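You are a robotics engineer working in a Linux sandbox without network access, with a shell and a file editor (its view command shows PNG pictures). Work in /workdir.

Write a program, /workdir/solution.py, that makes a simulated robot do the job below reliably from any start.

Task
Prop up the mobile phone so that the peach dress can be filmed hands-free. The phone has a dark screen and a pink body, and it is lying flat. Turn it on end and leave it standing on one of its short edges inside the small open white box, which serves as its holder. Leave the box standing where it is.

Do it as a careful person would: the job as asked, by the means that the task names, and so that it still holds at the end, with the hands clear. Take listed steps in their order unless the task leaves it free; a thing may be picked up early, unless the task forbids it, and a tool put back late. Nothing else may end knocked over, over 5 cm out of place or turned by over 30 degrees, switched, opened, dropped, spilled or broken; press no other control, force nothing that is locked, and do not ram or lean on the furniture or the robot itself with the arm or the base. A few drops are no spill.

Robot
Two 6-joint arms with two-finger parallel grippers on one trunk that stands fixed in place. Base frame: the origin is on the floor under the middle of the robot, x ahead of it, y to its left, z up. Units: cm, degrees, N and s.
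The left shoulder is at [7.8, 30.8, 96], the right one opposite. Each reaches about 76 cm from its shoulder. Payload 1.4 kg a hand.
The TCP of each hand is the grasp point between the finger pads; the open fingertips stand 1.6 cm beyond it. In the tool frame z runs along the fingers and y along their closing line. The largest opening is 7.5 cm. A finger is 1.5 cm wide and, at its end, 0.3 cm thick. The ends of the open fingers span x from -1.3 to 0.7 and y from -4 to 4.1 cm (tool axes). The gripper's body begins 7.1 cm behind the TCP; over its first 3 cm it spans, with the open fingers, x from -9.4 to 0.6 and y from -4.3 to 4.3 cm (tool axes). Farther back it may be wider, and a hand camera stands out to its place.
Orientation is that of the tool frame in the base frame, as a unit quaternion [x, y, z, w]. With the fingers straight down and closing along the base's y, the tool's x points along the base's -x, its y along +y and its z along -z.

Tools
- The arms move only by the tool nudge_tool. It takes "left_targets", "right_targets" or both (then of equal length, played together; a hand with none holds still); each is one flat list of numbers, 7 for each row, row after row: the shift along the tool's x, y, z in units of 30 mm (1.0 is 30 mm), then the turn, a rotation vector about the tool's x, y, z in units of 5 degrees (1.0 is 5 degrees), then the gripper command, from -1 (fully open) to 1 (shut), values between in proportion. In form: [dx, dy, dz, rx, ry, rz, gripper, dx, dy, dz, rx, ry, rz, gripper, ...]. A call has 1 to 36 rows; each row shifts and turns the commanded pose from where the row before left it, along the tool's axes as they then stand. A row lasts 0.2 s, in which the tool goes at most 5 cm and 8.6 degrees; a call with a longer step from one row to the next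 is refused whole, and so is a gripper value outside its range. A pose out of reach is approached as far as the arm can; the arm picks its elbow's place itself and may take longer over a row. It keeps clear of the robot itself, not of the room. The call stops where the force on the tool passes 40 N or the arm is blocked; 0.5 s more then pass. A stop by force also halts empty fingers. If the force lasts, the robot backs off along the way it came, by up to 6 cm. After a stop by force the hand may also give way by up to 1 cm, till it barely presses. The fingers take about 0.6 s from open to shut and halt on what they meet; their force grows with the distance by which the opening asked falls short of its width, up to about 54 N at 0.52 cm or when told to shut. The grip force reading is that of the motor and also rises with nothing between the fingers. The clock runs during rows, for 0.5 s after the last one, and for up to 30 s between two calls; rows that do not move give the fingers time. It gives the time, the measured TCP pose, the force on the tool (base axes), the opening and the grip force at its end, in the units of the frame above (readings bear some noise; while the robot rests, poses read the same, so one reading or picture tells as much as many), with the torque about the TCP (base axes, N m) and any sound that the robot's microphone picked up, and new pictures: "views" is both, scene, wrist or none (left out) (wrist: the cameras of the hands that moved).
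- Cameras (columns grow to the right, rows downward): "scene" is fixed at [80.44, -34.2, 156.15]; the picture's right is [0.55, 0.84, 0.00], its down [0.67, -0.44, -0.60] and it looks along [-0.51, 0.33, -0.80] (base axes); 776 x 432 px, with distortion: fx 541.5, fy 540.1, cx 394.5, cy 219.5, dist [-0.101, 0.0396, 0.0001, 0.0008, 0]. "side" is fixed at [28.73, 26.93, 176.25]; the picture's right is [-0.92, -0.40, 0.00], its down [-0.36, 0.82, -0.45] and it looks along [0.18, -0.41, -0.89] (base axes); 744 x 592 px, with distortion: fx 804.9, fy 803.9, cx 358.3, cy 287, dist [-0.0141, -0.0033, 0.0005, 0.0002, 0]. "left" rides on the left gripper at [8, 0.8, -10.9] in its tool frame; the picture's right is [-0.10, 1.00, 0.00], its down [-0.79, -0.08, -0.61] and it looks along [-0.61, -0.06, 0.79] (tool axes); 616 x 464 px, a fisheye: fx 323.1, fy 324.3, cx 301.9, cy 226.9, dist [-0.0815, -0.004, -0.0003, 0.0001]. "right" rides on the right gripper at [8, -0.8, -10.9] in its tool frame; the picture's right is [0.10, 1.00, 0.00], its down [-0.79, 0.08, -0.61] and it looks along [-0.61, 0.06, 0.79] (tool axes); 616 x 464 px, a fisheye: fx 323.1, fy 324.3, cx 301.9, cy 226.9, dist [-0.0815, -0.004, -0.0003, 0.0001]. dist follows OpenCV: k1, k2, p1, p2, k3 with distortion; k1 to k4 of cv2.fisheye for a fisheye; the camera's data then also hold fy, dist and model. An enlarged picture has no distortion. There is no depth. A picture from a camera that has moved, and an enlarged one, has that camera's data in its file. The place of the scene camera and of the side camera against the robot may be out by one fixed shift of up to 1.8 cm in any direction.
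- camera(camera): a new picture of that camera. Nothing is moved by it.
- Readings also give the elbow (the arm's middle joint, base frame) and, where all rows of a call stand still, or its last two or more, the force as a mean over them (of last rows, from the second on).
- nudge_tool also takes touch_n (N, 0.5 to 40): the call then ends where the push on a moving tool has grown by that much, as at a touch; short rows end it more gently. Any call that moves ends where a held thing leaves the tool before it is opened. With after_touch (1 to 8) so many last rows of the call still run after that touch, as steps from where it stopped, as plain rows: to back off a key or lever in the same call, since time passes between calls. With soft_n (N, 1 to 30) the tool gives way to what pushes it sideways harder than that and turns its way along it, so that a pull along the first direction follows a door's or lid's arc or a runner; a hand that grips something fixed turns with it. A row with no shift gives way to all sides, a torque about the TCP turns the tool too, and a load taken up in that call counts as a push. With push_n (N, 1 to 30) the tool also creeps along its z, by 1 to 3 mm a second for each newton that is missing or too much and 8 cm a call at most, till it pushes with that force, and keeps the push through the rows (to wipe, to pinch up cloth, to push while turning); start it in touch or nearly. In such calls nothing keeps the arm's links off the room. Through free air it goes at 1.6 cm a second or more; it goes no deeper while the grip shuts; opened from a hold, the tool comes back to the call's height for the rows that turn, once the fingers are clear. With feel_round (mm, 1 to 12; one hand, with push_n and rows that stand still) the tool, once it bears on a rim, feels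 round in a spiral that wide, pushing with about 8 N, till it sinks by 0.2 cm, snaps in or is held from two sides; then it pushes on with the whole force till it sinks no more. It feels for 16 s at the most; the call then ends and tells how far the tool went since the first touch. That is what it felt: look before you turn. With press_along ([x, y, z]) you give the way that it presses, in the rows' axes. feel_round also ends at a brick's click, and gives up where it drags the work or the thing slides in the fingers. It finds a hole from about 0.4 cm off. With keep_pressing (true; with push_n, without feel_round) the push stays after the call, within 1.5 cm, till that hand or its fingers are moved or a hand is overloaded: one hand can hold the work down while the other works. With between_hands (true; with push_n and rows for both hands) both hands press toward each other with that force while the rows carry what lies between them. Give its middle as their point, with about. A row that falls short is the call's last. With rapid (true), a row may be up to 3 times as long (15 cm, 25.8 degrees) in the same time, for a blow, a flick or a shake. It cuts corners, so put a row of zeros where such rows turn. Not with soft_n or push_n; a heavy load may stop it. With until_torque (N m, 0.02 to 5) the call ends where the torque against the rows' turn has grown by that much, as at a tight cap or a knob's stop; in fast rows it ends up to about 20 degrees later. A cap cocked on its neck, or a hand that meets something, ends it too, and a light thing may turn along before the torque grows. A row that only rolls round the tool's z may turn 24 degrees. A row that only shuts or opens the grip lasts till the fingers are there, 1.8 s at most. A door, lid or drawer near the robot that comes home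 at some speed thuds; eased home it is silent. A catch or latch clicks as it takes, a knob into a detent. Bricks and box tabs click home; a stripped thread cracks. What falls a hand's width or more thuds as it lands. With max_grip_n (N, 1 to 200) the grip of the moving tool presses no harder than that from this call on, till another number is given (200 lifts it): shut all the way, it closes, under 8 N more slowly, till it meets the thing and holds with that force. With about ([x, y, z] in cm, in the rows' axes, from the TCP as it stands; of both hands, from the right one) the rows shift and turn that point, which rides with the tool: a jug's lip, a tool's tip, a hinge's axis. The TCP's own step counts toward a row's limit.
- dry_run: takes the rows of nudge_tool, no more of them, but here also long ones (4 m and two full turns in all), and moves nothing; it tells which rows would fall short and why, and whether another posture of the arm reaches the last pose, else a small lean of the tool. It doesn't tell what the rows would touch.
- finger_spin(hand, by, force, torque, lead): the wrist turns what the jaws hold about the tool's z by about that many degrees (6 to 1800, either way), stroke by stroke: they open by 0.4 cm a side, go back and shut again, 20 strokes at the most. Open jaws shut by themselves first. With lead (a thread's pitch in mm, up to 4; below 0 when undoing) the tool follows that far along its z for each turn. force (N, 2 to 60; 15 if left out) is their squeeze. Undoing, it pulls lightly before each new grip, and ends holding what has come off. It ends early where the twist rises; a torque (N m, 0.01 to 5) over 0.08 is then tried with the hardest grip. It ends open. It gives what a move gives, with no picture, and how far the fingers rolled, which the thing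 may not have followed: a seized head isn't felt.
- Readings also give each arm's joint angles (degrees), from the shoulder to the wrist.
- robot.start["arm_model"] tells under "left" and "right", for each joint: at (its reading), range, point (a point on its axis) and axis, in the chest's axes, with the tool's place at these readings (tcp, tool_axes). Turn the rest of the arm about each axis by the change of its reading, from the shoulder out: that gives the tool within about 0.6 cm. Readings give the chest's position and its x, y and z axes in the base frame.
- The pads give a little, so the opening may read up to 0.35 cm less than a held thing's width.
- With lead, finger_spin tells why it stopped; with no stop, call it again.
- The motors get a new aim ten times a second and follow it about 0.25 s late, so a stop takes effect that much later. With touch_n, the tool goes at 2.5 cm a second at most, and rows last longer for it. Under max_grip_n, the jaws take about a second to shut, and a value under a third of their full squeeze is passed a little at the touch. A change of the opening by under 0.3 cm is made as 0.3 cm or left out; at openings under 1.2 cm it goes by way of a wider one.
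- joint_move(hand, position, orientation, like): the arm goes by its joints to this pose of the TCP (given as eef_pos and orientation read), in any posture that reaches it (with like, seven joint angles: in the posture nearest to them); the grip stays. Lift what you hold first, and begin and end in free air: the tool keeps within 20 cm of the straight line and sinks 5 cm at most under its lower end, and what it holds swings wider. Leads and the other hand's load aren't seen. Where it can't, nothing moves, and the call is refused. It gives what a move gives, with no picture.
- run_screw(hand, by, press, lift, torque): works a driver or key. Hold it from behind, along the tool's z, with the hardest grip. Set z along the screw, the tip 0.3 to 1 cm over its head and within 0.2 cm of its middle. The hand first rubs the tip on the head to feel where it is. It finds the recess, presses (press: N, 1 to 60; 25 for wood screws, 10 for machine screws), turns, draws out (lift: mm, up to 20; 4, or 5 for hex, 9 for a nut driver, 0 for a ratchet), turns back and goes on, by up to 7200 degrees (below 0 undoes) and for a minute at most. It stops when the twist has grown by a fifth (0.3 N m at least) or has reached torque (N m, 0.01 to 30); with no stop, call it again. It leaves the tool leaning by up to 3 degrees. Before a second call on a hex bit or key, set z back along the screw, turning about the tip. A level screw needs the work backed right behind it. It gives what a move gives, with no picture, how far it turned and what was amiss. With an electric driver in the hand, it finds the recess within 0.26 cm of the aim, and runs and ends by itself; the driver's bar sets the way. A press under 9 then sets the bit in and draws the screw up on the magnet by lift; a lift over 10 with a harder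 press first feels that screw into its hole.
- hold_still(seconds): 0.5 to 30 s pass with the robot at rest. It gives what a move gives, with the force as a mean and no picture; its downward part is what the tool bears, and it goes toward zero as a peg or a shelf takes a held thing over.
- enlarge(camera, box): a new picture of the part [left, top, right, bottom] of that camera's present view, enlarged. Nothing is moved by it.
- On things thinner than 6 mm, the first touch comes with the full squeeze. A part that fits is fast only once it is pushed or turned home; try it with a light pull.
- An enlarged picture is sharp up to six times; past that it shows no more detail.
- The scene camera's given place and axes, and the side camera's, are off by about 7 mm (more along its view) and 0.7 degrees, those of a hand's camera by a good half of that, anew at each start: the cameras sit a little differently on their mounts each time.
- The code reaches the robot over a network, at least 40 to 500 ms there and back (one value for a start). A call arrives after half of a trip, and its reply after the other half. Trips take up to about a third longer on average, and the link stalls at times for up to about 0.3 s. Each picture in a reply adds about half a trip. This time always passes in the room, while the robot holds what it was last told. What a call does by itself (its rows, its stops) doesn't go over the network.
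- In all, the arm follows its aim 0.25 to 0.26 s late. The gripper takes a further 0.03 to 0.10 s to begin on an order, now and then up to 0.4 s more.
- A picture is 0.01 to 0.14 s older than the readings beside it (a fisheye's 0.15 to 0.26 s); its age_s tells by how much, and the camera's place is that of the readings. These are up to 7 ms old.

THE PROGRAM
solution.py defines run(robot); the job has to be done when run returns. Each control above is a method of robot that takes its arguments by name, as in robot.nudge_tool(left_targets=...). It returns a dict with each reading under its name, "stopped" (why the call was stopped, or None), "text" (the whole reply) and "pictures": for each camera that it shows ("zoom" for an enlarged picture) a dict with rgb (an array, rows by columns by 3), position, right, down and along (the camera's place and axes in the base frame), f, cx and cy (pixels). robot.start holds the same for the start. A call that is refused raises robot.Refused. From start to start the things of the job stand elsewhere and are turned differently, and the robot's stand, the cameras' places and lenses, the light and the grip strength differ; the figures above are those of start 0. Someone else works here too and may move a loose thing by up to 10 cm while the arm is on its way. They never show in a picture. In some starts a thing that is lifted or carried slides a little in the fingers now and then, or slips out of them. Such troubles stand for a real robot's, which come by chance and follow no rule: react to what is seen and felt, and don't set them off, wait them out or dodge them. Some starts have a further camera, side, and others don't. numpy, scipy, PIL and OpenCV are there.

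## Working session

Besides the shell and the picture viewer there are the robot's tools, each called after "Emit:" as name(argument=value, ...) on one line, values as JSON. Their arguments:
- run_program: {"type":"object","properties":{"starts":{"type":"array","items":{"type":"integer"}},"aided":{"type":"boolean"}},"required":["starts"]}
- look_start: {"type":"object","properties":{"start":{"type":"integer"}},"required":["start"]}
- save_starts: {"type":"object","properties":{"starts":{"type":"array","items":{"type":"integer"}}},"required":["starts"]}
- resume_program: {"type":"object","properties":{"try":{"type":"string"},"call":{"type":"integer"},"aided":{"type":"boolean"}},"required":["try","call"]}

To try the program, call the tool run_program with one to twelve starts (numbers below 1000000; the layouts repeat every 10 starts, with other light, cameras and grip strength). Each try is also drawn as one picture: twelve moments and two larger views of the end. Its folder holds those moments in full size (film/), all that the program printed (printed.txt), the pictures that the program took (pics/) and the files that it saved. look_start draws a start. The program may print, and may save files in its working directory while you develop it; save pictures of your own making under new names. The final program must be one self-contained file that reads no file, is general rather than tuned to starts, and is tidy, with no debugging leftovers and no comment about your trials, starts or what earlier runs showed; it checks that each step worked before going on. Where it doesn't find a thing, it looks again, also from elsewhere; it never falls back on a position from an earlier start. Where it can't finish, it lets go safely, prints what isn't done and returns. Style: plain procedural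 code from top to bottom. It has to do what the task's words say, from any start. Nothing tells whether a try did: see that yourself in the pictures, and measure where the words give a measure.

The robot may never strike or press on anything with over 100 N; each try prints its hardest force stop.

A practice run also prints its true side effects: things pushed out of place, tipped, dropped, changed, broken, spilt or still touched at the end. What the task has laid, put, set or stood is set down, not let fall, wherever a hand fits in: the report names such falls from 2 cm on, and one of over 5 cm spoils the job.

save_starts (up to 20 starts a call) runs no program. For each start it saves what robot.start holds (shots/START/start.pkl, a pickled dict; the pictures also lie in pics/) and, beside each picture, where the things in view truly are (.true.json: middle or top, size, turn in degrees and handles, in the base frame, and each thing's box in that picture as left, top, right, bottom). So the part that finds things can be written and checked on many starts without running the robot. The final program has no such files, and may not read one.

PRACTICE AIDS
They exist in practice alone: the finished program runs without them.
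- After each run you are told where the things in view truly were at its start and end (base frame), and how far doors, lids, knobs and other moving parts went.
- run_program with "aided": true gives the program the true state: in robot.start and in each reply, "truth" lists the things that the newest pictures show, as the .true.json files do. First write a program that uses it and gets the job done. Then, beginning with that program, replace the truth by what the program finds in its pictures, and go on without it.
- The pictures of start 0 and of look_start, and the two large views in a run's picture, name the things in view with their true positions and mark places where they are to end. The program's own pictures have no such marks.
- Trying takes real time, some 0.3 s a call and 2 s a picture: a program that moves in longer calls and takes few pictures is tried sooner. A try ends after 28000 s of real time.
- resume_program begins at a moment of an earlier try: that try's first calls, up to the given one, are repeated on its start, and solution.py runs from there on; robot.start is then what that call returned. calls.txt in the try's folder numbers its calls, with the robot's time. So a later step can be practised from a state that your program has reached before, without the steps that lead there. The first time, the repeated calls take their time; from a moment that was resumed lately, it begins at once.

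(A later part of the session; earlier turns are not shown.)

View /workdir/runs/030_start70/film.png

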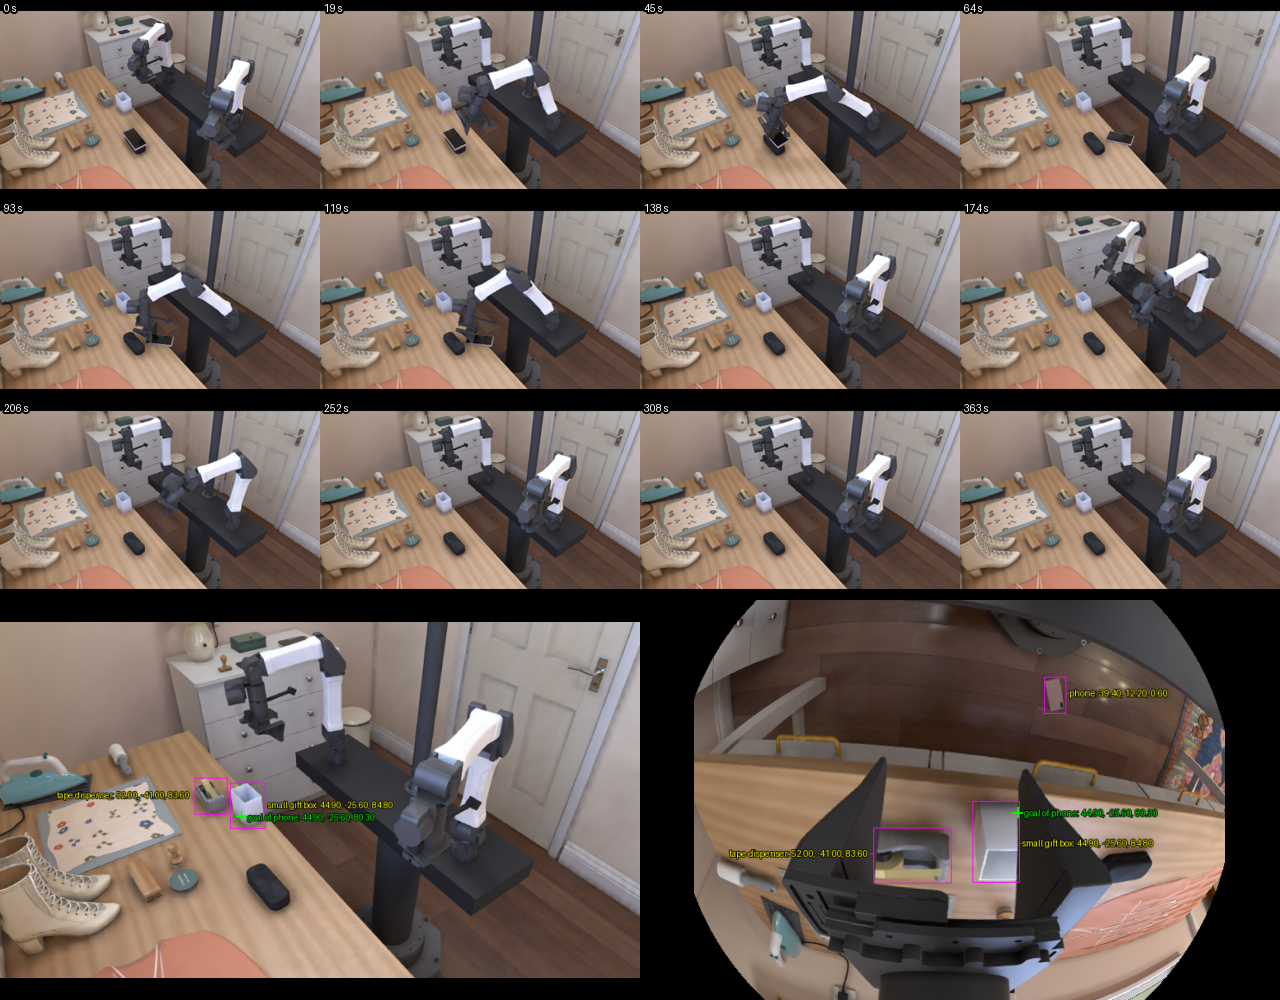

